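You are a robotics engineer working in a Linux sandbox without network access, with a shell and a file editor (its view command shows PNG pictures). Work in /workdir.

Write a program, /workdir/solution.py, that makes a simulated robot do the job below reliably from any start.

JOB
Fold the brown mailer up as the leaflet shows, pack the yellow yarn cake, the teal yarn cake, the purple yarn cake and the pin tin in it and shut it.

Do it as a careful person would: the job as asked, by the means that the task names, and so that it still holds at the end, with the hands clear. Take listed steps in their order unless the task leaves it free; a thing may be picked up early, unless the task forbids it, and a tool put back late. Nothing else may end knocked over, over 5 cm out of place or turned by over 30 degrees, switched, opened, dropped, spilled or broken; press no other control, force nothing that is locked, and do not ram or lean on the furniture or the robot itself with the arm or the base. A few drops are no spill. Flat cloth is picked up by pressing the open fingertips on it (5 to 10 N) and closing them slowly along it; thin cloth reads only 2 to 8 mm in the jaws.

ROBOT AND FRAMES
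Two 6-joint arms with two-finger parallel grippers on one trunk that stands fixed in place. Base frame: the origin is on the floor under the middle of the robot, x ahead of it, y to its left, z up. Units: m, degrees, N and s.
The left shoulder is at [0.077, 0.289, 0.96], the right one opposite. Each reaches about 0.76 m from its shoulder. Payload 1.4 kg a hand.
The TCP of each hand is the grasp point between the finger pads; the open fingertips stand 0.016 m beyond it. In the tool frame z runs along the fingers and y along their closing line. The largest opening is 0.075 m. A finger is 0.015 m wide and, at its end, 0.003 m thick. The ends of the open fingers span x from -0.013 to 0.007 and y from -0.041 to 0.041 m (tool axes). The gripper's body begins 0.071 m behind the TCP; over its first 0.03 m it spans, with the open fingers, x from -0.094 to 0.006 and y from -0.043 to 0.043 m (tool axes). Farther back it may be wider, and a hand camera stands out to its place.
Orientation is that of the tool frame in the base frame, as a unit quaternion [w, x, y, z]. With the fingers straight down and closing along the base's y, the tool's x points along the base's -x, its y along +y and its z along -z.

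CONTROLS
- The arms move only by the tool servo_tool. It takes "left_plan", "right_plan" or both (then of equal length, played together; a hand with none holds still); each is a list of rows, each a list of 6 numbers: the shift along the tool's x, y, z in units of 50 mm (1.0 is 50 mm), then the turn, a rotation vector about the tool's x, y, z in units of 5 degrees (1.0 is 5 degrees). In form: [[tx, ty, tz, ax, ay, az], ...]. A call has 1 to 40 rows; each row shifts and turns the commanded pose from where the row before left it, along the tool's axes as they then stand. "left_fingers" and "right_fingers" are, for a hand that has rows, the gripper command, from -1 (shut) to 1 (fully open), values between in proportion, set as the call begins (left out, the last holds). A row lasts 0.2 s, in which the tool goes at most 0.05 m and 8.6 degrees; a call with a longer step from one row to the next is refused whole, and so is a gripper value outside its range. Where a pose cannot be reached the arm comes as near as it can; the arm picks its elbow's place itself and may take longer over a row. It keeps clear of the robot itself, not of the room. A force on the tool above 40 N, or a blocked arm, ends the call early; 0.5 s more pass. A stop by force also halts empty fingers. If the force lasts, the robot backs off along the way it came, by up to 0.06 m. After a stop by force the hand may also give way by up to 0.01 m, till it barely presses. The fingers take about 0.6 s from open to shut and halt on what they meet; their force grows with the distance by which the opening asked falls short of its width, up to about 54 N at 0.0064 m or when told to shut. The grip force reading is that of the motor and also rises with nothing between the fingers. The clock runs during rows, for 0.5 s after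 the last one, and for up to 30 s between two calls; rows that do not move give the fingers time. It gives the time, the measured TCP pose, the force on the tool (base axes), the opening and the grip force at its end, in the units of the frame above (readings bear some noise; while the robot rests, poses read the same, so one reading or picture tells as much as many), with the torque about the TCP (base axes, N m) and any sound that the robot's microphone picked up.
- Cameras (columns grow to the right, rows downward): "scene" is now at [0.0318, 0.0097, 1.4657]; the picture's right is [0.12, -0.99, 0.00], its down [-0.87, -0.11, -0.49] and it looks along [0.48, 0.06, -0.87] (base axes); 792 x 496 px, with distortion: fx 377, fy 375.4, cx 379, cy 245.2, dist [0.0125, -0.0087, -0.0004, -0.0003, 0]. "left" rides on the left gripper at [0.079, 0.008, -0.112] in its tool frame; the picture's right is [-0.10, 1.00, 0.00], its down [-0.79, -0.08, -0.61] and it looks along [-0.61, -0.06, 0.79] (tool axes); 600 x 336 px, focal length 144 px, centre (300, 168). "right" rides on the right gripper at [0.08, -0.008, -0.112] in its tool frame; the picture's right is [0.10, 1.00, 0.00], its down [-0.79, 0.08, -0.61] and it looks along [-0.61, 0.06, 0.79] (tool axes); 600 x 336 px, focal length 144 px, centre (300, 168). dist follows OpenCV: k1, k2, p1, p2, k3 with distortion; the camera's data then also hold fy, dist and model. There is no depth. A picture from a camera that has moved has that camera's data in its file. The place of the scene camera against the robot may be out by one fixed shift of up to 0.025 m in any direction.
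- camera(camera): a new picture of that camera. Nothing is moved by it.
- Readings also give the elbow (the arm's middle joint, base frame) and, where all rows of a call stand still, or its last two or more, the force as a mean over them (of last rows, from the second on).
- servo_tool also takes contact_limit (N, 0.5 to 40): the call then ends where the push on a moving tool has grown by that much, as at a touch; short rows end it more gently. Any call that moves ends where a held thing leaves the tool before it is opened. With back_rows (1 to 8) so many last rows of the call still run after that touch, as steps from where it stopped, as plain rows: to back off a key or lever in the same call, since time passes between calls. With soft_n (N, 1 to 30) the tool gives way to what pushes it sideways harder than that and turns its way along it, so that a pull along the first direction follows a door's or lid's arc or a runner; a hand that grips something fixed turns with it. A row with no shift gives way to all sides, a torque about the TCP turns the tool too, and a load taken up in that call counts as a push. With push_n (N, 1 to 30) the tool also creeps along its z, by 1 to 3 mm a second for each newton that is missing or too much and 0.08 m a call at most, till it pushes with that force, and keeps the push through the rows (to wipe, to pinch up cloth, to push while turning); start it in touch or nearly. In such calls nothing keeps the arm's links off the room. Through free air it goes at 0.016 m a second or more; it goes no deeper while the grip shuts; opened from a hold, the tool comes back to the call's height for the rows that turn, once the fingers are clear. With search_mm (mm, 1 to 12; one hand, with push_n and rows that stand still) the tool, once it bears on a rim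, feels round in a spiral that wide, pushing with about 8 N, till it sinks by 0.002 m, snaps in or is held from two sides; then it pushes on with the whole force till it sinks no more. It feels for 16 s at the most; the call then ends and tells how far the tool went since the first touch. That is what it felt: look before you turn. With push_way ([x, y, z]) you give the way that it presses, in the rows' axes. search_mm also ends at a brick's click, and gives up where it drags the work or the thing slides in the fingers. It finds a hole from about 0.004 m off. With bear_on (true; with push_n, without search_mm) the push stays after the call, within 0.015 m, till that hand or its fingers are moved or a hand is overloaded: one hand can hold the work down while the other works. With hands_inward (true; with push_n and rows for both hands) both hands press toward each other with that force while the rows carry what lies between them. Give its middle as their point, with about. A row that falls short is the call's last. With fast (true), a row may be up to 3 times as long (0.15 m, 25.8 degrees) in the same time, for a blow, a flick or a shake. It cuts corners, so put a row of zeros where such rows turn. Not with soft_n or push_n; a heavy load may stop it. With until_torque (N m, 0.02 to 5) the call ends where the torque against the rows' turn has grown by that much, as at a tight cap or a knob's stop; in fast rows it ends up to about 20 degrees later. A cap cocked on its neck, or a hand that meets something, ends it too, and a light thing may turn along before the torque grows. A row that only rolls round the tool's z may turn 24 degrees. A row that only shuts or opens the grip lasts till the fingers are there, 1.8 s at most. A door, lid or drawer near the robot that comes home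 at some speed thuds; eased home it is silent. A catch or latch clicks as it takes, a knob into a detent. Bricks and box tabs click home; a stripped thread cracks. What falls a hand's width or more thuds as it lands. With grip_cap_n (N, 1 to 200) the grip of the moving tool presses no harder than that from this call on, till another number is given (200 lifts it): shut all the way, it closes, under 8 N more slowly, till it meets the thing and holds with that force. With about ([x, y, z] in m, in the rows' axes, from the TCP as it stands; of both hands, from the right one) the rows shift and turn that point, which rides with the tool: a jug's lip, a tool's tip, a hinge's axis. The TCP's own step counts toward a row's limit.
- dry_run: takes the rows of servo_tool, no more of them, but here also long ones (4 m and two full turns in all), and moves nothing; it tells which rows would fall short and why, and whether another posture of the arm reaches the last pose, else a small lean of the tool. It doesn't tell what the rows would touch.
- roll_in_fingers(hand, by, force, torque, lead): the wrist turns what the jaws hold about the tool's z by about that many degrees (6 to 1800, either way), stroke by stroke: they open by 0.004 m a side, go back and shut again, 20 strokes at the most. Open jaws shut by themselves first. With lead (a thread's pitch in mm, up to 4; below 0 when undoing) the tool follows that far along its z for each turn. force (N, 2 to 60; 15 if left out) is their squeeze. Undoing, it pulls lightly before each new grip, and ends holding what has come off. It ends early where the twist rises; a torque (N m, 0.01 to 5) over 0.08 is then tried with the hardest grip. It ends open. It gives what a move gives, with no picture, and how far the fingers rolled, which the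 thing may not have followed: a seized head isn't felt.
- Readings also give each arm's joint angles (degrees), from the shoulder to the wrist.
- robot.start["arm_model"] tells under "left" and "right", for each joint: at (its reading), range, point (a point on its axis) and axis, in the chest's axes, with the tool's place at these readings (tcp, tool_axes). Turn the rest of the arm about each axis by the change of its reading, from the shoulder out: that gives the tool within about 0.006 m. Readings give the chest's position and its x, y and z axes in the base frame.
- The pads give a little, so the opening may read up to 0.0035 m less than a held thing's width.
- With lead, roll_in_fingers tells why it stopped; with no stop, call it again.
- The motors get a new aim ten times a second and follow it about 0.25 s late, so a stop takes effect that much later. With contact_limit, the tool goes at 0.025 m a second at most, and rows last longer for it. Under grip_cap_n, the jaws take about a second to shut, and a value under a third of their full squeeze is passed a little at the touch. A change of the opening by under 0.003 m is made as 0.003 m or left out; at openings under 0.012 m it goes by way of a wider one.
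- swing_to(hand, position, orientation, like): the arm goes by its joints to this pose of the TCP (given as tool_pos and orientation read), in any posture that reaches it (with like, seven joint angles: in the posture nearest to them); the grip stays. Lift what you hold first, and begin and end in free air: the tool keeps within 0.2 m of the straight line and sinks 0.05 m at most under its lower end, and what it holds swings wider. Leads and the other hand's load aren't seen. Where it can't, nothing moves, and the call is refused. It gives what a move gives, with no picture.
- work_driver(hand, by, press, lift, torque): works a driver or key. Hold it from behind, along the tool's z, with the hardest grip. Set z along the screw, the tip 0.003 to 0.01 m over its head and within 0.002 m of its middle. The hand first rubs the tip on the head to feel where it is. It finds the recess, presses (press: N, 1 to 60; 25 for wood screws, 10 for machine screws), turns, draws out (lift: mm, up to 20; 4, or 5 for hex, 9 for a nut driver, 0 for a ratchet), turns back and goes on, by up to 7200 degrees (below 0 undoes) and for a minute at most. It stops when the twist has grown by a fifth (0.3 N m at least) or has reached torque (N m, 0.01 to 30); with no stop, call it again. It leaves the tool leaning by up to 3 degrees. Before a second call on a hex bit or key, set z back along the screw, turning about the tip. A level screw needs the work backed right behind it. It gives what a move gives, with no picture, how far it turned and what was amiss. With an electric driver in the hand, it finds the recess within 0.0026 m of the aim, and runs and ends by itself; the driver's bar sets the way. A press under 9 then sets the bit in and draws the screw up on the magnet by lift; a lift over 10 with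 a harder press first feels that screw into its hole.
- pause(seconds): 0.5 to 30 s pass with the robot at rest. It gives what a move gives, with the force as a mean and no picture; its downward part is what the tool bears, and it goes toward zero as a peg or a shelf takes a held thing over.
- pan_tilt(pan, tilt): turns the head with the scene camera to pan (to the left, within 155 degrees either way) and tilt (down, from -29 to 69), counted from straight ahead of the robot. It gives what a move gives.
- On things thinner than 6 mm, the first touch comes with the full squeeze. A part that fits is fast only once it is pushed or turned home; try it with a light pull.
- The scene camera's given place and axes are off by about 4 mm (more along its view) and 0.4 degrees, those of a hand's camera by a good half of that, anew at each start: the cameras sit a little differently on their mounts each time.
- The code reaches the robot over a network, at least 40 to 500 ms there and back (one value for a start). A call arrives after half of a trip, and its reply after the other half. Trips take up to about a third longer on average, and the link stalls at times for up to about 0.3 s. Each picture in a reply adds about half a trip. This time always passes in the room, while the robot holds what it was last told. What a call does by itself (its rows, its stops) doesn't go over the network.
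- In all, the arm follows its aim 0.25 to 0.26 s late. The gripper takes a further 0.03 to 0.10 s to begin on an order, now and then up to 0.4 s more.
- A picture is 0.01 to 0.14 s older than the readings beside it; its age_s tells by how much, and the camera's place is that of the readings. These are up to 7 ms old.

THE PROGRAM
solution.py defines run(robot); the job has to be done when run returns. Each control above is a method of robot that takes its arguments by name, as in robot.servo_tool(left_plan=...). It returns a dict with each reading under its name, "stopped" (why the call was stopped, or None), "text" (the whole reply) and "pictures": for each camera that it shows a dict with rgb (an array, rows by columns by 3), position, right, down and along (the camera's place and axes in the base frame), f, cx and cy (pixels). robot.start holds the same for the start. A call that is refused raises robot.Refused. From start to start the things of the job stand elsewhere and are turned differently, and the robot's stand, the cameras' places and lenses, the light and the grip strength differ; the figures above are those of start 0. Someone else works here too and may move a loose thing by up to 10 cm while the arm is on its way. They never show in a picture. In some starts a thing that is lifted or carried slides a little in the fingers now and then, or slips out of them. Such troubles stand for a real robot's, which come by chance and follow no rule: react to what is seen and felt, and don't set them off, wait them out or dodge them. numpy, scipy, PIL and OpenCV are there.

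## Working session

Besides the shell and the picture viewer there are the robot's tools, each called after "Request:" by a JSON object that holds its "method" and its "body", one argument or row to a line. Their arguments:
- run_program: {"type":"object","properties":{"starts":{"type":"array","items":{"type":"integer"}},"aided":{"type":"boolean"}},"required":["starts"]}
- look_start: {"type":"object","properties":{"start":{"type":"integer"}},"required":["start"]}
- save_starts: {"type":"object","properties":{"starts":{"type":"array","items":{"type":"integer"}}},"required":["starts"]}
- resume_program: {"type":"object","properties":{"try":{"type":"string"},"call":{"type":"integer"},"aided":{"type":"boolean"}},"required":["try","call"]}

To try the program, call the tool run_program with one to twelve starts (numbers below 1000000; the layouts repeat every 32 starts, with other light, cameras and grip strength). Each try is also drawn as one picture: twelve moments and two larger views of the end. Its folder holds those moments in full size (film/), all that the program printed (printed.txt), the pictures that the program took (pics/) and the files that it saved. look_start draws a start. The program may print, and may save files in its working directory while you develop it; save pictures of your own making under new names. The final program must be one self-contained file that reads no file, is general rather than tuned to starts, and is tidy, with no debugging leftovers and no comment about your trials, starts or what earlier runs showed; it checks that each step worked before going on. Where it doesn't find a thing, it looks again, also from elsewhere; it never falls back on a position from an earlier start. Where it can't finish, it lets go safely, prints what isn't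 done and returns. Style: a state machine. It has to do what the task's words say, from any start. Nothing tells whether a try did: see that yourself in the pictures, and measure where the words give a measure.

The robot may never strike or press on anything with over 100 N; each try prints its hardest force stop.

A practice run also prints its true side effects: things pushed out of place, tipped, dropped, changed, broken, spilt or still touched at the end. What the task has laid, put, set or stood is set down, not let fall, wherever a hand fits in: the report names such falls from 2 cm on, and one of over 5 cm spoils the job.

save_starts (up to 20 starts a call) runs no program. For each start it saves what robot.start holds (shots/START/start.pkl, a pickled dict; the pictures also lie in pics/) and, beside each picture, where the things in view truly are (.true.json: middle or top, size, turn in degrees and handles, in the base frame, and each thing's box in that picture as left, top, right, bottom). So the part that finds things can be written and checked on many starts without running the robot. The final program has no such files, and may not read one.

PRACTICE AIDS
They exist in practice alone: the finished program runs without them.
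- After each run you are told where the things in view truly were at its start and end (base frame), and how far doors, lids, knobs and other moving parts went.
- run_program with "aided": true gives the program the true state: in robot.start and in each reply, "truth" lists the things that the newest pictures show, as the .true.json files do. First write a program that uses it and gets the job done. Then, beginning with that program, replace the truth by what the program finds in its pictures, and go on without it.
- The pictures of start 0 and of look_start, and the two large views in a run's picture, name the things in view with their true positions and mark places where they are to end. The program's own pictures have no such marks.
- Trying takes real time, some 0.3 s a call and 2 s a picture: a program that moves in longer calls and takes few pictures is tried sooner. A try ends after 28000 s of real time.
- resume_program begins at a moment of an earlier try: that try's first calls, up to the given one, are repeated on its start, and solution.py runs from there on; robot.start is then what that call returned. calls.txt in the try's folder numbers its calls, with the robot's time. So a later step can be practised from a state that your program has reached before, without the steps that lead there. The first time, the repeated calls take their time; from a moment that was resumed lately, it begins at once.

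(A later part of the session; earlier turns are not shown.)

View /workdir/dev/m.png

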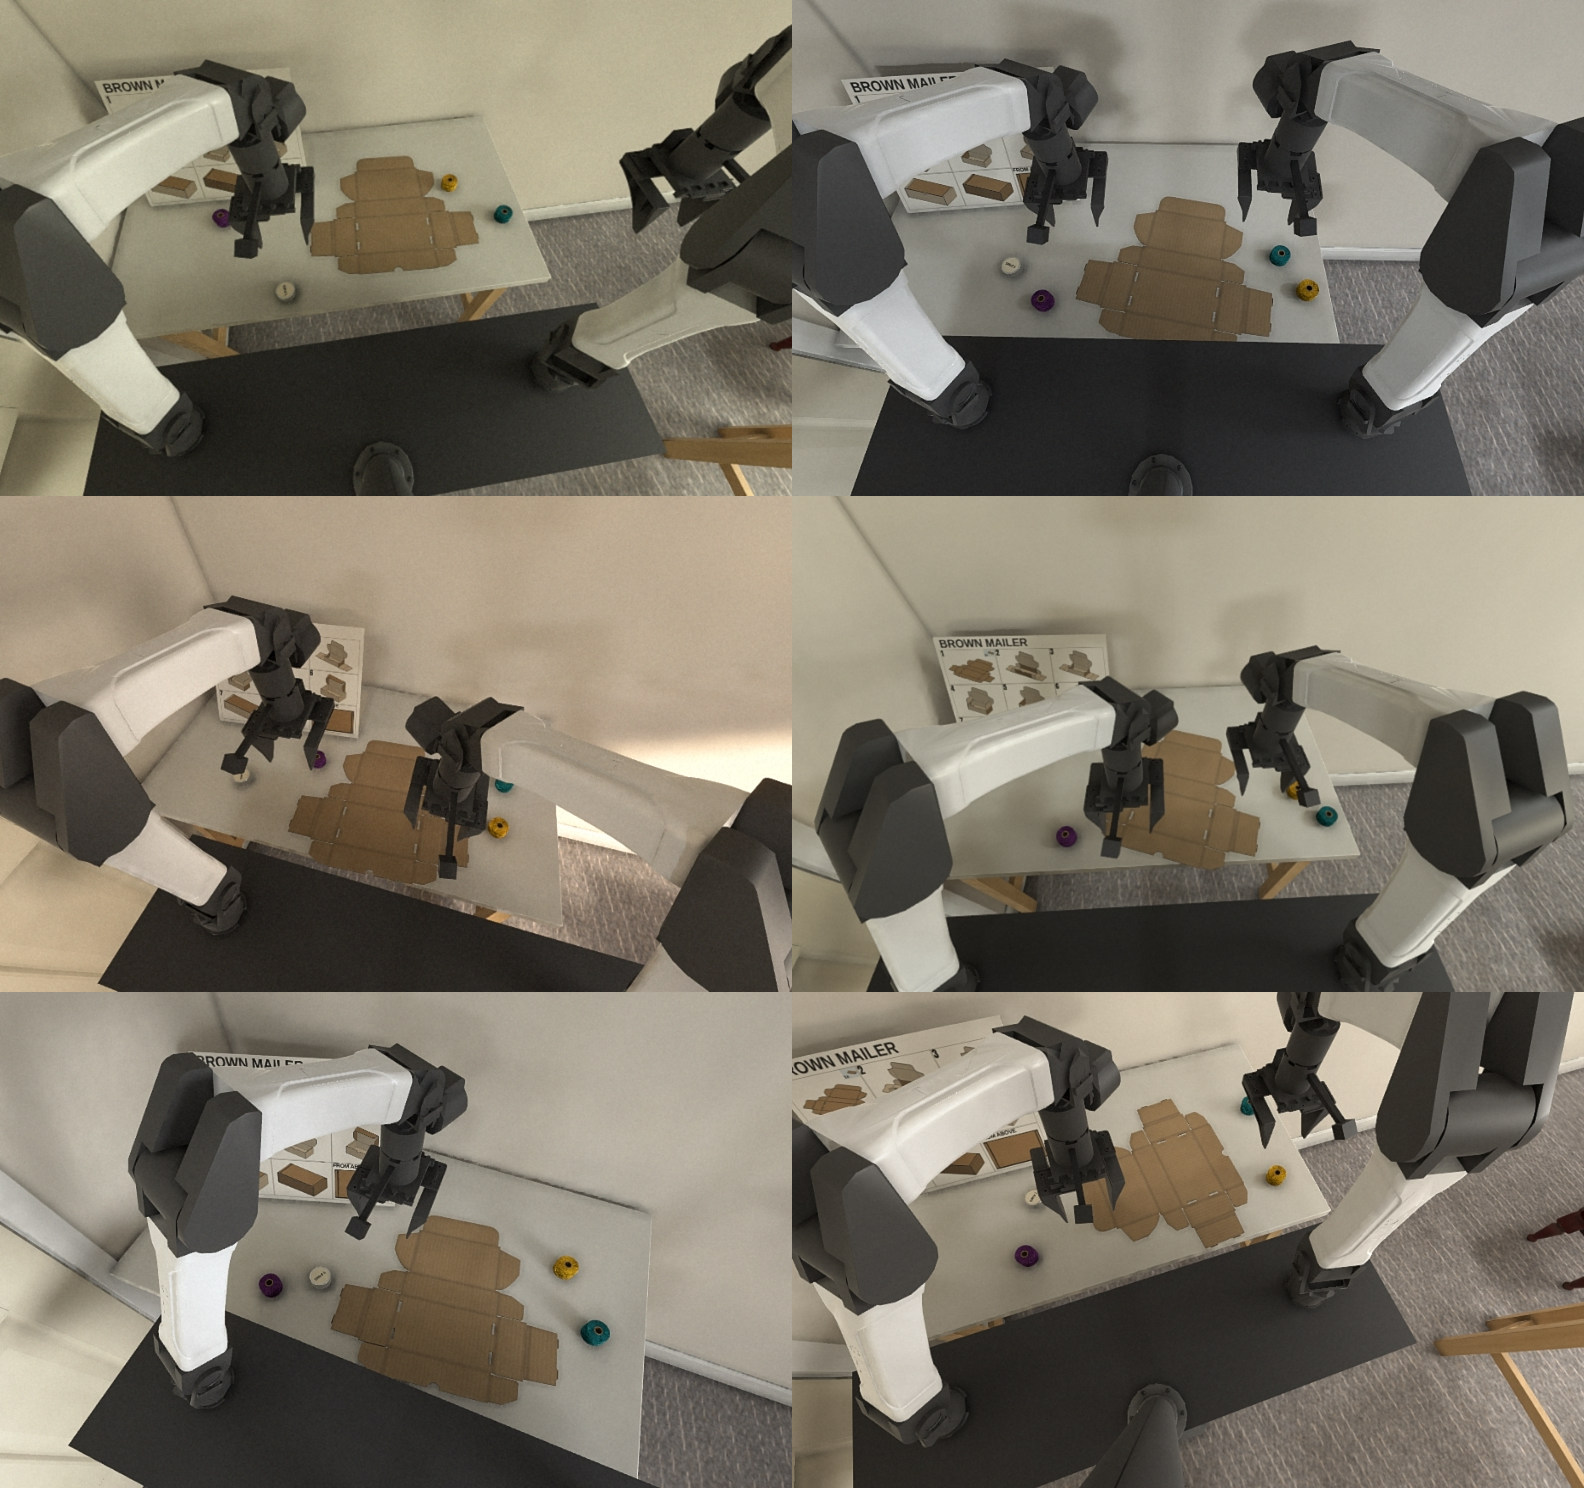

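Request:
{"method": "save_starts", "body": {
  "starts": [16,17,18,19,20,21,22,23,24,25,26,27,28,29,30,31]
}}

```text
shots/16: start.pkl, pics/000_scene.true.json, pics/000_right.true.json, pics/000_left.true.json
shots/17: start.pkl, pics/000_scene.true.json, pics/000_right.true.json, pics/000_left.true.json
shots/18: start.pkl, pics/000_scene.true.json, pics/000_right.true.json, pics/000_left.true.json
shots/19: start.pkl, pics/000_scene.true.json, pics/000_right.true.json, pics/000_left.true.json
shots/20: start.pkl, pics/000_scene.true.json, pics/000_right.true.json, pics/000_left.true.json
shots/21: start.pkl, pics/000_scene.true.json, pics/000_right.true.json, pics/000_left.true.json
shots/22: start.pkl, pics/000_scene.true.json, pics/000_right.true.json, pics/000_left.true.json
shots/23: start.pkl, pics/000_scene.true.json, pics/000_right.true.json, pics/000_left.true.json
shots/24: start.pkl, pics/000_scene.true.json, pics/000_right.true.json, pics/000_left.true.json
shots/25: start.pkl, pics/000_scene.true.json, pics/000_right.true.json, pics/000_left.true.json
shots/26: start.pkl, pics/000_scene.true.json, pics/000_right.true.json, pics/000_left.true.json
shots/27: start.pkl, pics/000_scene.true.json, pics/000_right.true.json, pics/000_left.true.json
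shots/28: start.pkl, pics/000_scene.true.json, pics/000_right.true.json, pics/000_left.true.json
shots/29: start.pkl, pics/000_scene.true.json, pics/000_right.true.json, pics/000_left.true.json
shots/30: start.pkl, pics/000_scene.true.json, pics/000_right.true.json, pics/000_left.true.json
shots/31: start.pkl, pics/000_scene.true.json, pics/000_right.true.json, pics/000_left.true.json
```

```bash
cd /workdir; python3 -c "
import json,pickle
for s in range(32):
    th={}
    for c in ['scene','left','right']:
        for t in json.load(open(f'shots/{s}/pics/000_{c}.true.json'))['things']:
            th[t['name']]=t
    print(s, [(n.split()[0],t['centre'][:2]) for n,t in th.items() if 'moves' not in t and 'centre' in t], th['brown mailer']['yaw']+90, th['brown mailer']['size'], th['pin tin']['size'],th['teal yarn cake']['size'], th['brown mailer']['foot_top_z'])
"
cat > solution.py <<'E'
import numpy as np
from scipy.spatial.transform import Rotation as Rot
def q2R(q): return Rot.from_quat([q[1],q[2],q[3],q[0]]).as_matrix()
def R2q(R):
    q=Rot.from_matrix(R).as_quat(); return [float(q[3]),float(q[0]),float(q[1]),float(q[2])]
def rows(p0,R0,p1,R1,step=0.04,ang=7):
    rv=Rot.from_matrix(R0.T@R1).as_rotvec()
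    n=int(max(1,np.ceil(np.linalg.norm(p1-p0)/step),np.ceil(np.degrees(np.linalg.norm(rv))/ang)))
    out=[];R=R0
    for i in range(n):
        out.append([float(v) for v in list(R.T@(p1-p0)/n/0.05)+list(np.degrees(rv)/n/5)])
        R=R@Rot.from_rotvec(rv/n).as_matrix()
    return out
D=np.diag([-1.,1,-1])
def rz(a): return Rot.from_euler('z',a,degrees=True).as_matrix()
def ry(a): return Rot.from_euler('y',a,degrees=True).as_matrix()
def run(robot):
    r=robot.start
    def go(h,p,R,**k):
        nonlocal r
        r=robot.servo_tool(**{h+'_plan':rows(np.array(r[h+'_tool_pos']),q2R(r[h+'_orientation']),np.array(p),R)},**k)
        print(h,p,r['stopped'],r[h+'_tool_pos'],r[h+'_orientation'],r[h+'_joint angles'],r[h+'_ft_force'],list(r['pictures']))
    go('left',[0.25,0.55,1.0],rz(30)@D)
    print(r['text'])
    go('right',[0.25,-0.55,1.0],rz(-30)@D)
    robot.camera(camera='scene')
    x=robot.pan_tilt(pan=27,tilt=42); print(x['text'], list(x['pictures']))
    robot.camera(camera='scene')
    go('left',[0.5,0.35,0.95],ry(-20)@D)
    robot.camera(camera='left')
    go('left',[0.6,0.4,0.86],ry(-30)@D)
    robot.camera(camera='left')
E
```

```text
0 [('brown', [0.44, -0.056]), ('yellow', [0.592, -0.327]), ('teal', [0.4, -0.329]), ('purple', [0.432, 0.37]), ('pin', [0.512, 0.217])] -3.0 [0.196, 0.108, 0.003] [0.042, 0.042, 0.02] [0.042, 0.042, 0.028] [0.72, 0.723]
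1 [('brown', [0.445, -0.104]), ('yellow', [0.574, -0.278]), ('teal', [0.453, -0.391]), ('purple', [0.545, 0.325]), ('pin', [0.321, 0.168])] -3.0 [0.196, 0.108, 0.003] [0.042, 0.042, 0.02] [0.042, 0.042, 0.028] [0.72, 0.723]
2 [('brown', [0.289, -0.013]), ('yellow', [0.304, -0.301]), ('teal', [0.386, -0.252]), ('purple', [0.269, 0.266]), ('pin', [0.348, 0.351])] -10.0 [0.196, 0.108, 0.003] [0.042, 0.042, 0.02] [0.042, 0.042, 0.028] [0.72, 0.723]
3 [('brown', [0.32, 0.105]), ('yellow', [0.391, -0.165]), ('teal', [0.517, -0.174]), ('purple', [0.461, 0.314]), ('pin', [0.359, 0.484])] 4.0 [0.196, 0.108, 0.003] [0.042, 0.042, 0.02] [0.042, 0.042, 0.028] [0.72, 0.723]
4 [('brown', [0.39, -0.033]), ('yellow', [0.432, -0.349]), ('teal', [0.359, -0.402]), ('purple', [0.341, 0.209]), ('pin', [0.526, 0.126])] -18.0 [0.196, 0.108, 0.003] [0.042, 0.042, 0.02] [0.042, 0.042, 0.028] [0.72, 0.723]
5 [('brown', [0.305, 0.003]), ('yellow', [0.519, -0.19]), ('teal', [0.401, -0.26]), ('purple', [0.265, 0.35]), ('pin', [0.317, 0.266])] 7.0 [0.196, 0.108, 0.003] [0.042, 0.042, 0.02] [0.042, 0.042, 0.028] [0.72, 0.723]
6 [('brown', [0.436, -0.224]), ('yellow', [0.339, -0.413]), ('teal', [0.552, -0.436]), ('purple', [0.324, 0.18]), ('pin', [0.458, 0.139])] 95.0 [0.196, 0.108, 0.003] [0.042, 0.042, 0.02] [0.042, 0.042, 0.028] [0.72, 0.723]
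7 [('brown', [0.476, -0.074]), ('yellow', [0.349, -0.329]), ('teal', [0.609, -0.269]), ('purple', [0.399, 0.268]), ('pin', [0.329, 0.351])] 0.0 [0.196, 0.108, 0.003] [0.042, 0.042, 0.02] [0.042, 0.042, 0.028] [0.72, 0.723]
8 [('brown', [0.488, -0.113]), ('yellow', [0.644, -0.238]), ('teal', [0.496, -0.331]), ('purple', [0.487, 0.233]), ('pin', [0.333, 0.2])] 116.0 [0.196, 0.108, 0.003] [0.042, 0.042, 0.02] [0.042, 0.042, 0.028] [0.72, 0.723]
9 [('brown', [0.499, 0.0]), ('yellow', [0.557, -0.168]), ('teal', [0.421, -0.301]), ('purple', [0.379, 0.399]), ('pin', [0.532, 0.352])] 104.0 [0.196, 0.108, 0.003] [0.042, 0.042, 0.02] [0.042, 0.042, 0.028] [0.72, 0.723]
10 [('brown', [0.461, -0.019]), ('yellow', [0.307, -0.309]), ('teal', [0.485, -0.289]), ('purple', [0.386, 0.265]), ('pin', [0.476, 0.401])] -16.0 [0.196, 0.108, 0.003] [0.042, 0.042, 0.02] [0.042, 0.042, 0.028] [0.72, 0.723]
11 [('brown', [0.385, -0.04]), ('yellow', [0.396, -0.382]), ('teal', [0.467, -0.294]), ('purple', [0.355, 0.219]), ('pin', [0.259, 0.143])] -49.0 [0.196, 0.108, 0.003] [0.042, 0.042, 0.02] [0.042, 0.042, 0.028] [0.72, 0.723]
12 [('brown', [0.384, -0.015]), ('yellow', [0.503, -0.303]), ('teal', [0.309, -0.266]), ('purple', [0.41, 0.251]), ('pin', [0.492, 0.182])] 12.0 [0.196, 0.108, 0.003] [0.042, 0.042, 0.02] [0.042, 0.042, 0.028] [0.72, 0.723]
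13 [('brown', [0.434, -0.09]), ('yellow', [0.284, -0.463]), ('teal', [0.247, -0.37]), ('purple', [0.412, 0.133]), ('pin', [0.346, 0.186])] -90.0 [0.196, 0.108, 0.003] [0.042, 0.042, 0.02] [0.042, 0.042, 0.028] [0.72, 0.723]
14 [('brown', [0.375, 0.047]), ('yellow', [0.24, -0.193]), ('teal', [0.423, -0.187]), ('purple', [0.283, 0.32]), ('pin', [0.353, 0.299])] -16.0 [0.196, 0.108, 0.003] [0.042, 0.042, 0.02] [0.042, 0.042, 0.028] [0.72, 0.723]
15 [('brown', [0.414, -0.038]), ('yellow', [0.305, -0.268]), ('teal', [0.646, -0.208]), ('purple', [0.406, 0.213]), ('pin', [0.367, 0.306])] 13.0 [0.196, 0.108, 0.003] [0.042, 0.042, 0.02] [0.042, 0.042, 0.028] [0.72, 0.723]
16 [('brown', [0.334, -0.005]), ('yellow', [0.262, -0.245]), ('teal', [0.271, -0.344]), ('purple', [0.434, 0.19]), ('pin', [0.357, 0.263])] 3.0 [0.196, 0.108, 0.003] [0.042, 0.042, 0.02] [0.042, 0.042, 0.028] [0.72, 0.723]
17 [('brown', [0.338, -0.087]), ('yellow', [0.297, -0.374]), ('teal', [0.476, -0.395]), ('purple', [0.487, 0.2]), ('pin', [0.321, 0.263])] -15.0 [0.196, 0.108, 0.003] [0.042, 0.042, 0.02] [0.042, 0.042, 0.028] [0.72, 0.723]
18 [('brown', [0.301, -0.089]), ('yellow', [0.253, -0.349]), ('teal', [0.44, -0.342]), ('purple', [0.259, 0.227]), ('pin', [0.362, 0.226])] -10.0 [0.196, 0.108, 0.003] [0.042, 0.042, 0.02] [0.042, 0.042, 0.028] [0.72, 0.723]
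19 [('brown', [0.516, -0.1]), ('yellow', [0.57, -0.366]), ('teal', [0.385, -0.388]), ('purple', [0.427, 0.121]), ('pin', [0.52, 0.184])] 245.0 [0.196, 0.108, 0.003] [0.042, 0.042, 0.02] [0.042, 0.042, 0.028] [0.72, 0.723]
20 [('brown', [0.325, 0.073]), ('yellow', [0.495, -0.13]), ('teal', [0.397, -0.205]), ('purple', [0.315, 0.454]), ('pin', [0.234, 0.271])] -1.0 [0.196, 0.108, 0.003] [0.042, 0.042, 0.02] [0.042, 0.042, 0.028] [0.72, 0.723]
21 [('brown', [0.438, -0.264]), ('yellow', [0.37, -0.434]), ('teal', [0.577, -0.458]), ('purple', [0.356, 0.023]), ('pin', [0.33, 0.092])] 75.0 [0.196, 0.108, 0.003] [0.042, 0.042, 0.02] [0.042, 0.042, 0.028] [0.72, 0.723]
22 [('brown', [0.409, -0.106]), ('yellow', [0.573, -0.306]), ('teal', [0.331, -0.372]), ('purple', [0.468, 0.158]), ('pin', [0.413, 0.346])] 19.0 [0.196, 0.108, 0.003] [0.042, 0.042, 0.02] [0.042, 0.042, 0.028] [0.72, 0.723]
23 [('brown', [0.349, -0.102]), ('yellow', [0.294, -0.39]), ('teal', [0.543, -0.334]), ('purple', [0.408, 0.158]), ('pin', [0.305, 0.233])] -6.0 [0.196, 0.108, 0.003] [0.042, 0.042, 0.02] [0.042, 0.042, 0.028] [0.72, 0.723]
24 [('brown', [0.396, -0.044]), ('yellow', [0.659, -0.209]), ('teal', [0.431, -0.323]), ('purple', [0.487, 0.314]), ('pin', [0.442, 0.184])] 25.0 [0.196, 0.108, 0.003] [0.042, 0.042, 0.02] [0.042, 0.042, 0.028] [0.72, 0.723]
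25 [('brown', [0.364, -0.082]), ('yellow', [0.229, -0.279]), ('teal', [0.301, -0.307]), ('purple', [0.38, 0.212]), ('pin', [0.254, 0.207])] 135.0 [0.196, 0.108, 0.003] [0.042, 0.042, 0.02] [0.042, 0.042, 0.028] [0.72, 0.723]
26 [('brown', [0.439, -0.034]), ('yellow', [0.329, -0.34]), ('teal', [0.489, -0.335]), ('purple', [0.468, 0.294]), ('pin', [0.337, 0.188])] -5.0 [0.196, 0.108, 0.003] [0.042, 0.042, 0.02] [0.042, 0.042, 0.028] [0.72, 0.723]
27 [('brown', [0.338, -0.255]), ('yellow', [0.248, -0.403]), ('teal', [0.417, -0.399]), ('purple', [0.364, 0.316]), ('pin', [0.351, 0.064])] 86.0 [0.196, 0.108, 0.003] [0.042, 0.042, 0.02] [0.042, 0.042, 0.028] [0.72, 0.723]
28 [('brown', [0.336, 0.004]), ('yellow', [0.567, -0.225]), ('teal', [0.337, -0.273]), ('purple', [0.429, 0.291]), ('pin', [0.53, 0.256])] 10.0 [0.196, 0.108, 0.003] [0.042, 0.042, 0.02] [0.042, 0.042, 0.028] [0.72, 0.723]
29 [('brown', [0.406, -0.074]), ('yellow', [0.314, -0.342]), ('teal', [0.434, -0.341]), ('purple', [0.368, 0.289]), ('pin', [0.495, 0.182])] 8.0 [0.196, 0.108, 0.003] [0.042, 0.042, 0.02] [0.042, 0.042, 0.028] [0.72, 0.723]
30 [('brown', [0.464, 0.081]), ('yellow', [0.362, -0.243]), ('teal', [0.362, -0.164]), ('purple', [0.381, 0.408]), ('pin', [0.46, 0.396])] -65.0 [0.196, 0.108, 0.003] [0.042, 0.042, 0.02] [0.042, 0.042, 0.028] [0.72, 0.723]
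31 [('brown', [0.481, 0.11]), ('yellow', [0.507, -0.214]), ('teal', [0.425, -0.159]), ('purple', [0.418, 0.381]), ('pin', [0.488, 0.392])] -37.0 [0.196, 0.108, 0.003] [0.042, 0.042, 0.02] [0.042, 0.042, 0.028] [0.72, 0.723]
```

Request:
{"method": "run_program", "body": {
  "starts": [0],
  "aided": true
}}

```text
start 0: the program ran to its end; ended at 11 s after 9 calls; force stops 0; side effects: none; picture: runs/003_start0/film.png
truly, at the start (base frame, m): brown mailer middle [0.44, -0.056, 0.721], turned -93.0 degrees; yellow yarn cake middle [0.592, -0.327, 0.734], turned -111.0 degrees; brown mailer inside top [0.444, -0.056, 0.723], turned -93.0 degrees; teal yarn cake middle [0.4, -0.329, 0.734], turned 134.0 degrees; purple yarn cake middle [0.432, 0.37, 0.734], turned -30.0 degrees; pin tin middle [0.512, 0.217, 0.73], turned 164.0 degrees; brown mailer left front ear middle [0.368, 0.067, 0.721], turned to -0.0 degrees (shut 90.0, open 0.0); brown mailer right front ear middle [0.354, -0.169, 0.721], turned to -0.0 degrees (shut 90.0, open 0.0); brown mailer left wall top middle [0.449, 0.099, 0.721], turned to 0.0 degrees (shut 90.0, open 0.0); brown mailer left outer wall middle [0.447, 0.069, 0.721], turned to -0.0 degrees (shut 90.0, open 0.0); brown mailer left inner wall middle [0.451, 0.128, 0.721], turned to 0.0 degrees (shut 90.0, open 0.0); brown mailer front wall middle [0.36, -0.051, 0.721], turned to 0.0 degrees (shut 90.0, open 0.0); brown mailer right outer wall middle [0.433, -0.18, 0.721], turned to -0.0 degrees (shut 90.0, open 0.0); brown mailer right wall top middle [0.431, -0.21, 0.721], turned to 0.0 degrees (shut 90.0, open 0.0); brown mailer right inner wall middle [0.429, -0.239, 0.721], turned to 0.0 degrees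 (shut 90.0, open 0.0); brown mailer left back ear middle [0.526, 0.058, 0.721], turned to 0.0 degrees (shut 90.0, open 0.0)
truly, at the end (base frame, m): brown mailer middle [0.44, -0.056, 0.721], turned -93.0 degrees; yellow yarn cake middle [0.592, -0.327, 0.734], turned -111.0 degrees; brown mailer inside top [0.444, -0.056, 0.723], turned -93.0 degrees; teal yarn cake middle [0.4, -0.329, 0.734], turned 134.0 degrees; purple yarn cake middle [0.432, 0.37, 0.734], turned -30.0 degrees; pin tin middle [0.512, 0.217, 0.73], turned 164.0 degrees; leaflet middle [0.709, 0.335, 0.853], turned -93.0 degrees; brown mailer left inner wall middle [0.451, 0.128, 0.721], turned to 0.0 degrees (shut 90.0, open 0.0); brown mailer left wall top middle [0.449, 0.099, 0.721], turned to 0.0 degrees (shut 90.0, open 0.0); brown mailer left back ear middle [0.526, 0.058, 0.721], turned to 0.0 degrees (shut 90.0, open 0.0); brown mailer left lid wing middle [0.607, 0.041, 0.721], turned to 0.0 degrees (shut 90.0, open 0.0); brown mailer left outer wall middle [0.447, 0.069, 0.721], turned to -0.0 degrees (shut 90.0, open 0.0); brown mailer left front ear middle [0.368, 0.067, 0.721], turned to -0.0 degrees (shut 90.0, open 0.0)
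truly, parts that move: brown mailer left front ear turns from 90 (shut) to 0 (open) degrees: -0 at the start, -0 to -0 on the way, -0 at the end; brown mailer right front ear turns from 90 (shut) to 0 (open) degrees: -0 at the start, -0 to -0 on the way, -0 at the end; brown mailer left wall top turns from 90 (shut) to 0 (open) degrees: 0 at the start, 0 to 0 on the way, 0 at the end; brown mailer left outer wall turns from 90 (shut) to 0 (open) degrees: -0 at the start, -0 to -0 on the way, -0 at the end; brown mailer left inner wall turns from 90 (shut) to 0 (open) degrees: 0 at the start, 0 to 0 on the way, 0 at the end; brown mailer front wall turns from 90 (shut) to 0 (open) degrees: 0 at the start, 0 to 0 on the way, 0 at the end; brown mailer right outer wall turns from 90 (shut) to 0 (open) degrees: -0 at the start, -0 to -0 on the way, -0 at the end; brown mailer right wall top turns from 90 (shut) to 0 (open) degrees: 0 at the start, 0 to 0 on the way, 0 at the end
left [0.25, 0.55, 1.0] None [0.2491, 0.5338, 1.0058] [-0.007, -0.257, 0.966, -0.003] [-48.3, 16.6, 0.0, 79.8, 84.5, 90.2, -18.5] [-3.1, -6.4, -2.0] []
time: 3.0
left_tool_pos: [0.2491, 0.5338, 1.0058]
left_orientation: [-0.007, -0.257, 0.966, -0.003]
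left_ft_force: [-3.1, -6.4, -2.0]
left_wrist_torque: [-0.13, 0.12, 0.03]
left_width: 0.0749
left_finger_force: 0.2
left_joint angles: [-48.3, 16.6, 0.0, 79.8, 84.5, 90.2, -18.5]
left_elbow: [0.1239, 0.3711, 1.2129]
right_tool_pos: [0.2905, -0.1629, 0.9827]
right_orientation: [-0.004, -0.003, 1.0, 0.006]
right_ft_force: [0.2, 0.1, -0.2]
right_wrist_torque: [-0.03, 0.01, 0.0]
right_width: 0.0749
right_finger_force: 0.1
right_joint angles: [26.1, 7.6, 0.0, 95.9, 76.5, 89.2, 25.9]
right_elbow: [0.1088, -0.276, 1.222]
left joints allow a turn about the tool's z of: [100.0, -140.0]
the left forearm leant on something, up to 12 N
chest position: [0.0001, -0.0003, 0.96]
chest axes: [[1.0, 0.0, 0.0], [0.0, 1.0, 0.0004], [0.0, -0.0004, 1.0]]
head pan, tilt: [7.1, 60.8]
right [0.25, -0.55, 1.0] None [0.2509, -0.5484, 1.0002] [0.006, 0.266, 0.964, -0.007] [-49.7, 17.6, 0.0, 79.4, 82.0, 90.3, -18.8] [-2.9, 3.5, -2.1] []
time: 7.2
left_tool_pos: [0.2475, 0.5332, 1.0068]
left_orientation: [-0.011, -0.252, 0.968, -0.004]
left_ft_force: [-1.9, -6.1, -1.2]
left_wrist_torque: [-0.1, 0.11, 0.06]
left_width: 0.0749
left_finger_force: 0.0
left_joint angles: [-48.3, 16.7, 0.0, 79.5, 85.1, 90.2, -19.1]
left_elbow: [0.1241, 0.3719, 1.213]
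right_tool_pos: [0.2495, -0.5472, 1.0005]
right_orientation: [0.003, 0.263, 0.965, -0.004]
right_ft_force: [-2.5, 2.6, -1.6]
right_wrist_torque: [-0.01, -0.04, -0.04]
right_width: 0.0749
right_finger_force: 0.0
right_joint angles: [-49.8, 17.7, 0.0, 79.4, 82.5, 90.2, -19.2]
right_elbow: [0.1251, -0.3763, 1.2121]
the left forearm leant on something, up to 9 N
chest position: [0.0001, -0.0003, 0.96]
chest axes: [[1.0, 0.0, 0.0], [0.0, 1.0, 0.0003], [0.0, -0.0003, 1.0]]
head pan, tilt: [27.0, 42.1] []
left [0.5, 0.35, 0.95] None [0.4976, 0.3704, 0.9465] [0.173, 0.0, 0.985, 0.008] [-9.1, 29.6, 0.0, 74.6, 56.0, 87.7, -8.6] [-5.2, -1.3, -1.8] []
left [0.6, 0.4, 0.86] None [0.599, 0.3991, 0.8615] [0.252, -0.01, 0.968, 0.004] [-11.1, 49.4, 0.0, 63.2, 38.5, 85.3, -8.8] [-6.6, -1.8, -2.0] []
```

```bash
cd /workdir; ls -R runs/003_start0 | head -60; cat runs/003_start0/calls.txt | cut -c1-200
```

```text
runs/003_start0:
calls.txt
film
film.png
pics
printed.txt
solution.py

runs/003_start0/film:
00_0s.png
01_0s.png
02_6s.png
03_6s.png
04_6s.png
05_6s.png
06_6s.png
07_7s.png
08_7s.png
09_7s.png
10_11s.png
11_11s.png

runs/003_start0/pics:
000_left.json
000_left.png
000_right.json
000_right.png
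000_scene.json
000_scene.png
004_scene.json
004_scene.png
006_scene.json
006_scene.png
008_left.json
008_left.png
010_left.json
010_left.png
1 3.0 s servo_tool
2 5.7 s servo_tool
3 5.8 s camera
4 7.2 s pan_tilt
5 7.2 s camera
6 9.5 s servo_tool
7 9.6 s camera
8 11.0 s servo_tool
9 11.1 s camera
```

View /workdir/runs/003_start0/film.png

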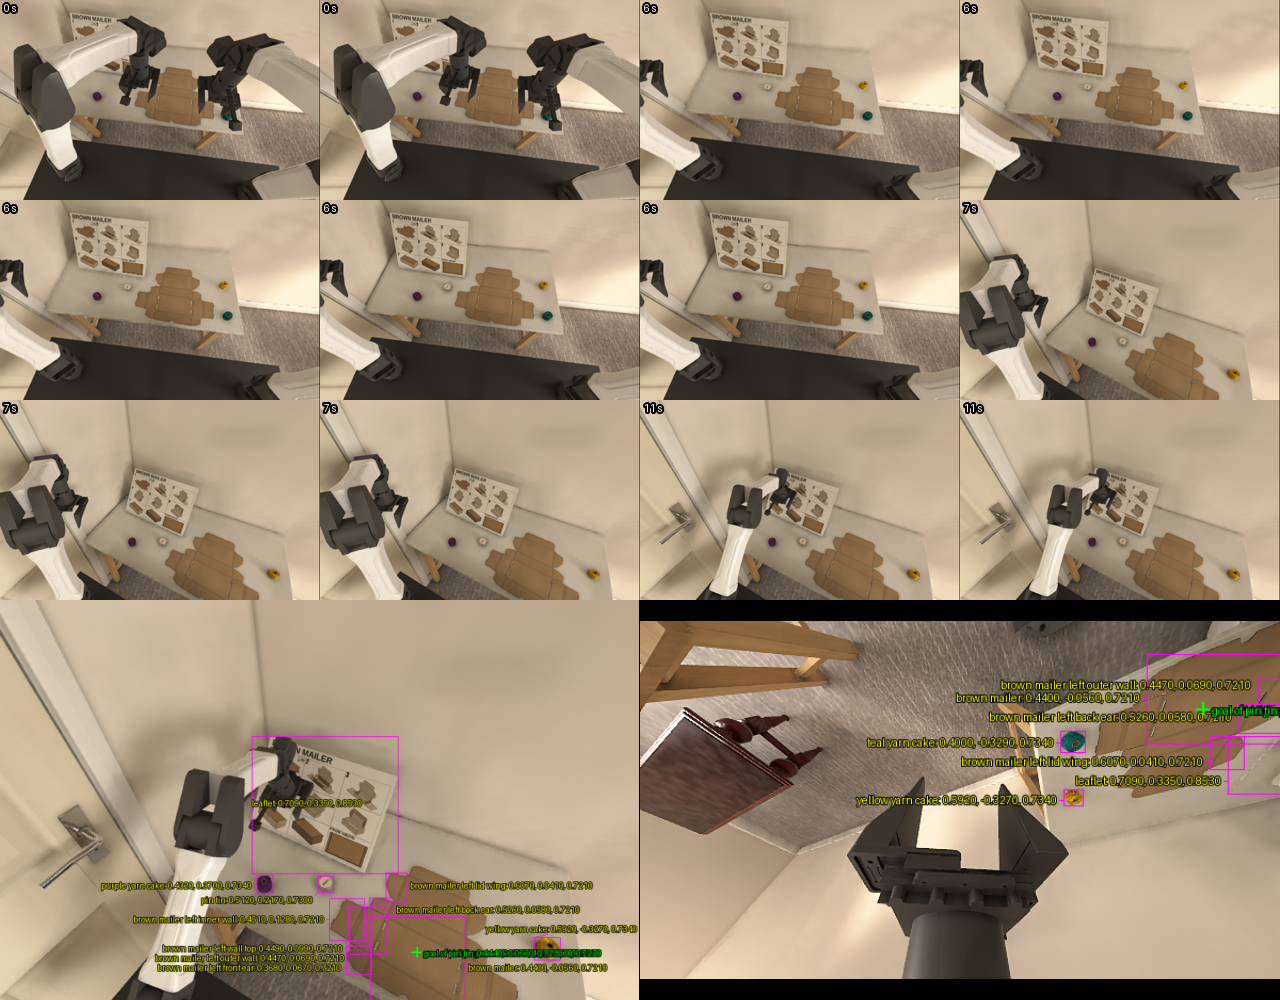

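View /workdir/runs/003_start0/pics/004_scene.png

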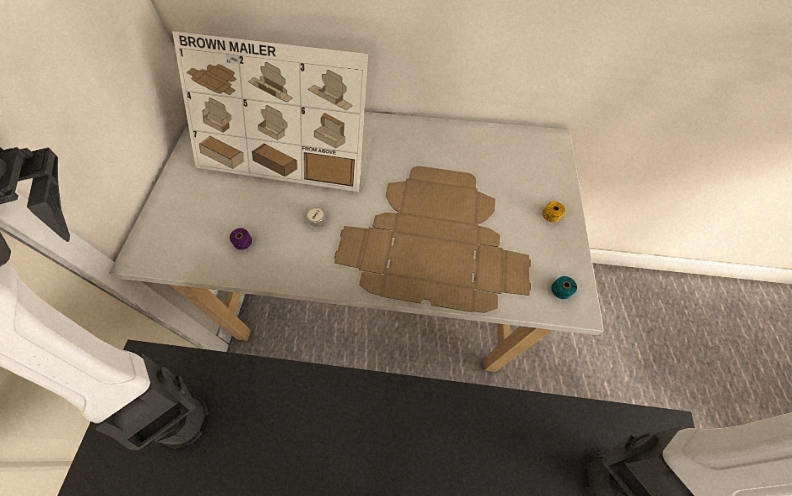

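View /workdir/runs/003_start0/pics/010_left.png

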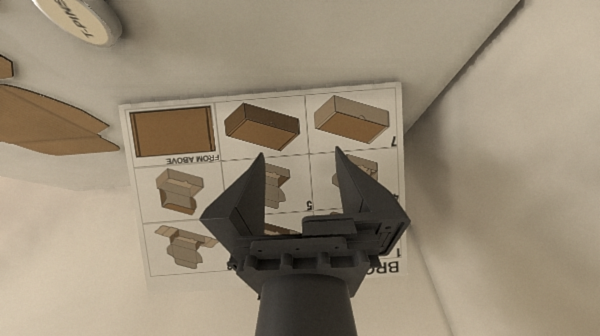

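```bash
cd /workdir; python3 -c "
from PIL import Image
im=Image.open('runs/003_start0/pics/004_scene.png')
a=im.crop((165,25,375,200)).resize((1260,1050),Image.LANCZOS); a.save('dev/a.png')
a=im.crop((320,150,550,325)).resize((1380,1050),Image.LANCZOS); a.save('dev/b.png')
"
```

```text
(no output)
```

View /workdir/dev/a.png

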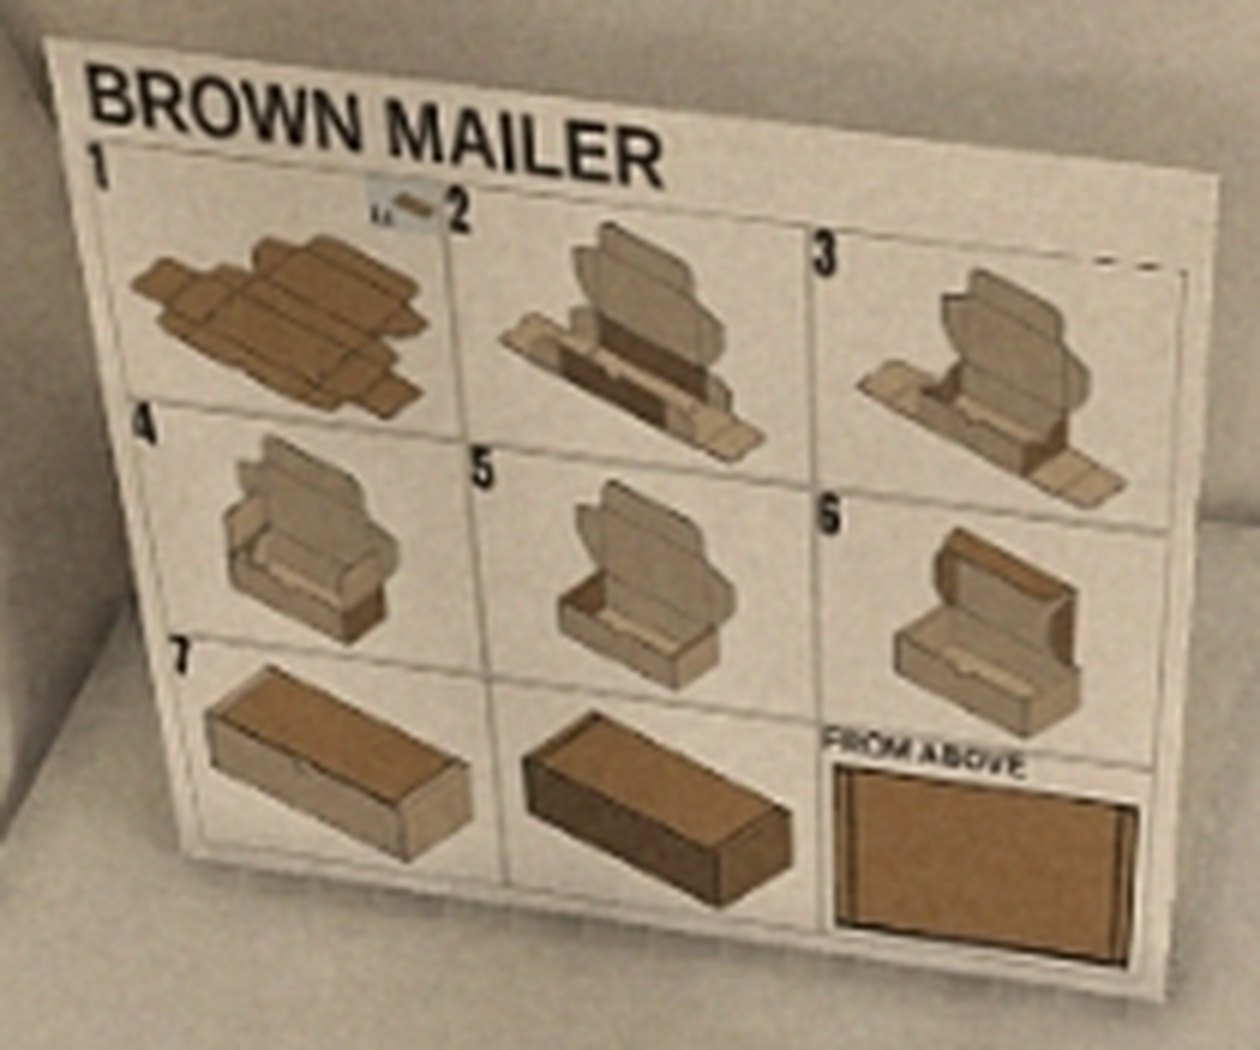

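View /workdir/dev/b.png

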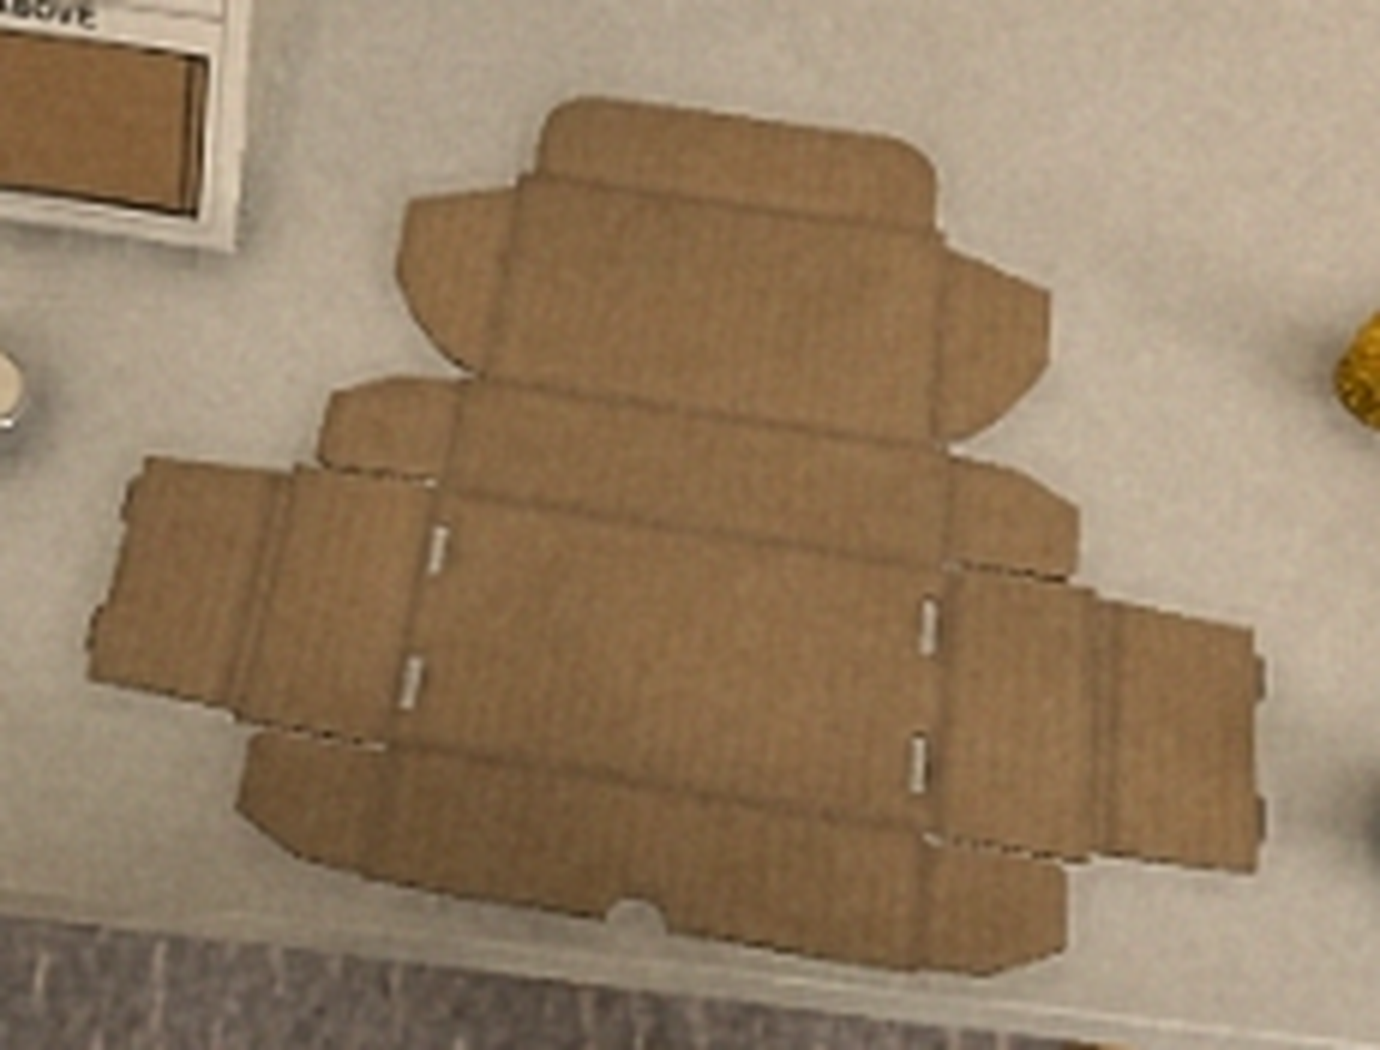

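```bash
cd /workdir; cat > dev/geo.py <<'E'
import json,numpy as np,collections
acc=collections.defaultdict(list)
for s in range(32):
    th={}
    for c in ['scene','left','right']:
        for t in json.load(open(f'shots/{s}/pics/000_{c}.true.json'))['things']:
            th[t['name']]=t
    b=th['brown mailer']; a=np.radians(b['yaw']+90); c=np.array(b['centre'])
    R=np.array([[np.cos(a),-np.sin(a),0],[np.sin(a),np.cos(a),0],[0,0,1]])
    for n,t in th.items():
        if 'moves' in t:
            acc[n].append(np.r_[R.T@(t['centre']-c),R.T@(t['pivot']-c),R.T@t['axis'],R.T@(t['handles'][0]-c) if 'handles' in t else [0,0,0],t['shut_open'][0]/1000,t['now']/1000])
    if 'leaflet' in th: print(s,th['leaflet'])
np.set_printoptions(precision=1,suppress=True,linewidth=200)
for n in sorted(acc): print(f'{n[13:]:18s}',len(acc[n]),np.mean(acc[n],0)*1000)
E
python3 dev/geo.py
cat > dev/k0.py <<'E'
import pickle,numpy as np
from scipy.spatial.transform import Rotation as Rot
np.set_printoptions(precision=4,suppress=True,linewidth=200)
for s in [0,1,5]:
  d=pickle.load(open(f'shots/{s}/start.pkl','rb'))
  for h in ['left','right']:
    m=d['arm_model'][h]; P=np.array(m['point']);A=np.array(m['axis']);t=np.array(m['tcp']);T=np.array(m['tool_axes']).T
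    tgt=[0,0,0,90,0,90,0]
    for j in range(7):
        if j==2: continue
        R=Rot.from_rotvec(A[j]/np.linalg.norm(A[j])*np.radians(tgt[j]-m['at'][j])).as_matrix()
        for k in range(j+1,7):
            P[k]=R@(P[k]-P[j])+P[j];A[k]=R@A[k]
        t=R@(t-P[j])+P[j];T=R@T
    print(s,h);print(np.c_[P,A]);print(t,T.ravel())
E
python3 dev/k0.py
```

```text
back wall          17 [   80.5    -0.1     0.     53.8    -0.1     0.     -2.5 -1000.9     0.      0.      0.      0.     90.      0. ]
front wall         27 [ -80.3    0.3    0.   -54.1    0.1    0.     1.8 1000.9    0.     0.     0.     0.    90.     0. ]
left back ear      15 [  79.4  118.4    0.    81.4   94.8    0.  1000.8   -1.6    0.    75.3  136.9    0.    90.     0. ]
left front ear     25 [ -79.   118.6    0.   -81.2   95.     0.  1000.5   -1.4    0.   -75.1  137.     0.    90.     0. ]
left inner wall    24 [   0.   184.2    0.    -0.1  158.1    0.  1000.4   -0.6    0.     0.1  202.5    0.    90.     0. ]
left lid wing      11 [ 160.6  106.1    0.   157.9   87.1    0.  1001.6   -0.8    0.   172.   122.8    0.    90.     0. ]
left outer wall    26 [  -0.1  125.     0.     0.    98.3    0.  1000.6   -1.3    0.     0.     0.     0.    90.     0. ]
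left wall top      26 [   0.2  154.9    0.     0.1  151.3    0.  1000.6   -1.3    0.     0.     0.     0.    90.     0. ]
lid                14 [  159.4    -0.4     0.    106.9    -0.2     0.     -1.9 -1000.8     0.      0.      0.      0.     90.      0. ]
right back ear     20 [   78.8  -118.7     0.     80.9   -95.      0.  -1000.2     1.      0.     74.9  -137.1     0.     90.      0. ]
right front ear    25 [  -79.5  -118.3     0.    -81.6   -94.7     0.  -1000.8     1.8     0.    -75.7  -136.8     0.     90.      0. ]
right inner wall   23 [   -0.4  -184.4     0.     -0.2  -158.1     0.  -1000.4     1.4     0.     -0.4  -202.5     0.     90.      0. ]
right lid wing     11 [  159.9  -106.6     0.    157.4   -87.4     0.  -1000.1     2.6     0.    171.4  -123.6     0.     90.      0. ]
right outer wall   22 [   -0.2  -125.      0.     -0.1   -98.4     0.  -1000.6     1.2     0.      0.      0.      0.     90.      0. ]
right wall top     23 [   -0.3  -154.9     0.     -0.4  -151.3     0.  -1000.6     0.9     0.      0.      0.      0.     90.      0. ]
tuck flap          10 [  234.7    -0.3     0.    211.5    -0.4     0.     -0.7 -1001.2     0.    249.7    -0.4     0.     90.      0. ]
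                   1 [-631.6  353.   300.  -588.4  360.5  299.   601.8 -798.6    0.  -609.4  272.   301.     0.     0. ]
0 left
[[ 0.06    0.3    -0.0409  0.      0.     -1.    ]
 [ 0.08    0.3     0.      0.0001  1.      0.    ]
 [ 0.08    0.3     0.      0.      0.      0.    ]
 [ 0.08    0.2999  0.264   0.0001  1.     -0.    ]
 [ 0.325   0.3     0.324   0.0001  1.     -0.    ]
 [ 0.399   0.3     0.3635 -0.0002  0.      1.    ]
 [ 0.4343  0.3     0.3241 -1.     -0.     -0.0001]]
[0.5654 0.3    0.28  ] [ 0.0001  0.      1.      0.      1.      0.     -1.      0.0001  0.0001]
0 right
[[ 0.06   -0.3    -0.0409  0.      0.      1.    ]
 [ 0.0799 -0.3     0.     -0.      1.      0.    ]
 [ 0.0799 -0.3     0.      0.      0.      0.    ]
 [ 0.08   -0.3     0.264  -0.      1.      0.    ]
 [ 0.3251 -0.3     0.324  -0.      1.      0.    ]
 [ 0.399  -0.3001  0.3635 -0.0002 -0.     -1.    ]
 [ 0.4344 -0.3001  0.324   1.      0.     -0.0002]]
[ 0.5654 -0.3     0.2799] [-0.0001 -0.0001  1.     -0.      1.      0.     -1.      0.     -0.0002]
1 left
[[ 0.06    0.3    -0.0409  0.      0.     -1.    ]
 [ 0.08    0.2999 -0.     -0.0001  1.      0.    ]
 [ 0.08    0.2999 -0.      0.      0.      0.    ]
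 [ 0.08    0.3     0.264  -0.0001  1.     -0.    ]
 [ 0.325   0.3     0.324  -0.0001  1.     -0.    ]
 [ 0.399   0.3     0.3635  0.      0.      1.    ]
 [ 0.4343  0.3     0.324  -1.     -0.      0.    ]]
[0.5653 0.3    0.2799] [-0.     -0.      1.      0.0001  1.      0.     -1.      0.0001 -0.    ]
1 right
[[ 0.06   -0.3    -0.0409  0.      0.      1.    ]
 [ 0.08   -0.2999  0.      0.      1.      0.    ]
 [ 0.08   -0.2999  0.      0.      0.      0.    ]
 [ 0.08   -0.3     0.264   0.      1.     -0.    ]
 [ 0.325  -0.3     0.324   0.      1.     -0.    ]
 [ 0.399  -0.3     0.3634 -0.      0.     -1.    ]
 [ 0.4343 -0.3     0.3239  1.      0.     -0.0001]]
[ 0.5653 -0.3     0.2799] [-0.0001  0.      1.     -0.0001  1.      0.     -1.     -0.0001 -0.0001]
5 left
[[ 0.06    0.3    -0.0409  0.      0.     -1.    ]
 [ 0.08    0.3     0.     -0.0001  1.      0.    ]
 [ 0.08    0.3     0.      0.      0.      0.    ]
 [ 0.08    0.3     0.264  -0.0001  1.      0.    ]
 [ 0.325   0.3     0.324  -0.0001  1.      0.    ]
 [ 0.399   0.3001  0.3636 -0.     -0.      1.    ]
 [ 0.4343  0.3     0.3241 -1.     -0.0001 -0.0001]]
[0.5653 0.3    0.2801] [ 0.0001 -0.0001  1.      0.      1.      0.0001 -1.      0.      0.0001]
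5 right
[[ 0.06   -0.3    -0.0409  0.      0.      1.    ]
 [ 0.08   -0.2999  0.     -0.      1.      0.    ]
 [ 0.08   -0.2999  0.      0.      0.      0.    ]
 [ 0.08   -0.3     0.264  -0.      1.      0.    ]
 [ 0.325  -0.3     0.324  -0.      1.     -0.    ]
 [ 0.399  -0.3001  0.3635  0.      0.     -1.    ]
 [ 0.4343 -0.2999  0.324   1.     -0.     -0.0001]]
[ 0.5653 -0.3     0.28  ] [-0.0001  0.0001  1.      0.0001  1.     -0.     -1.      0.0001 -0.0001]
```

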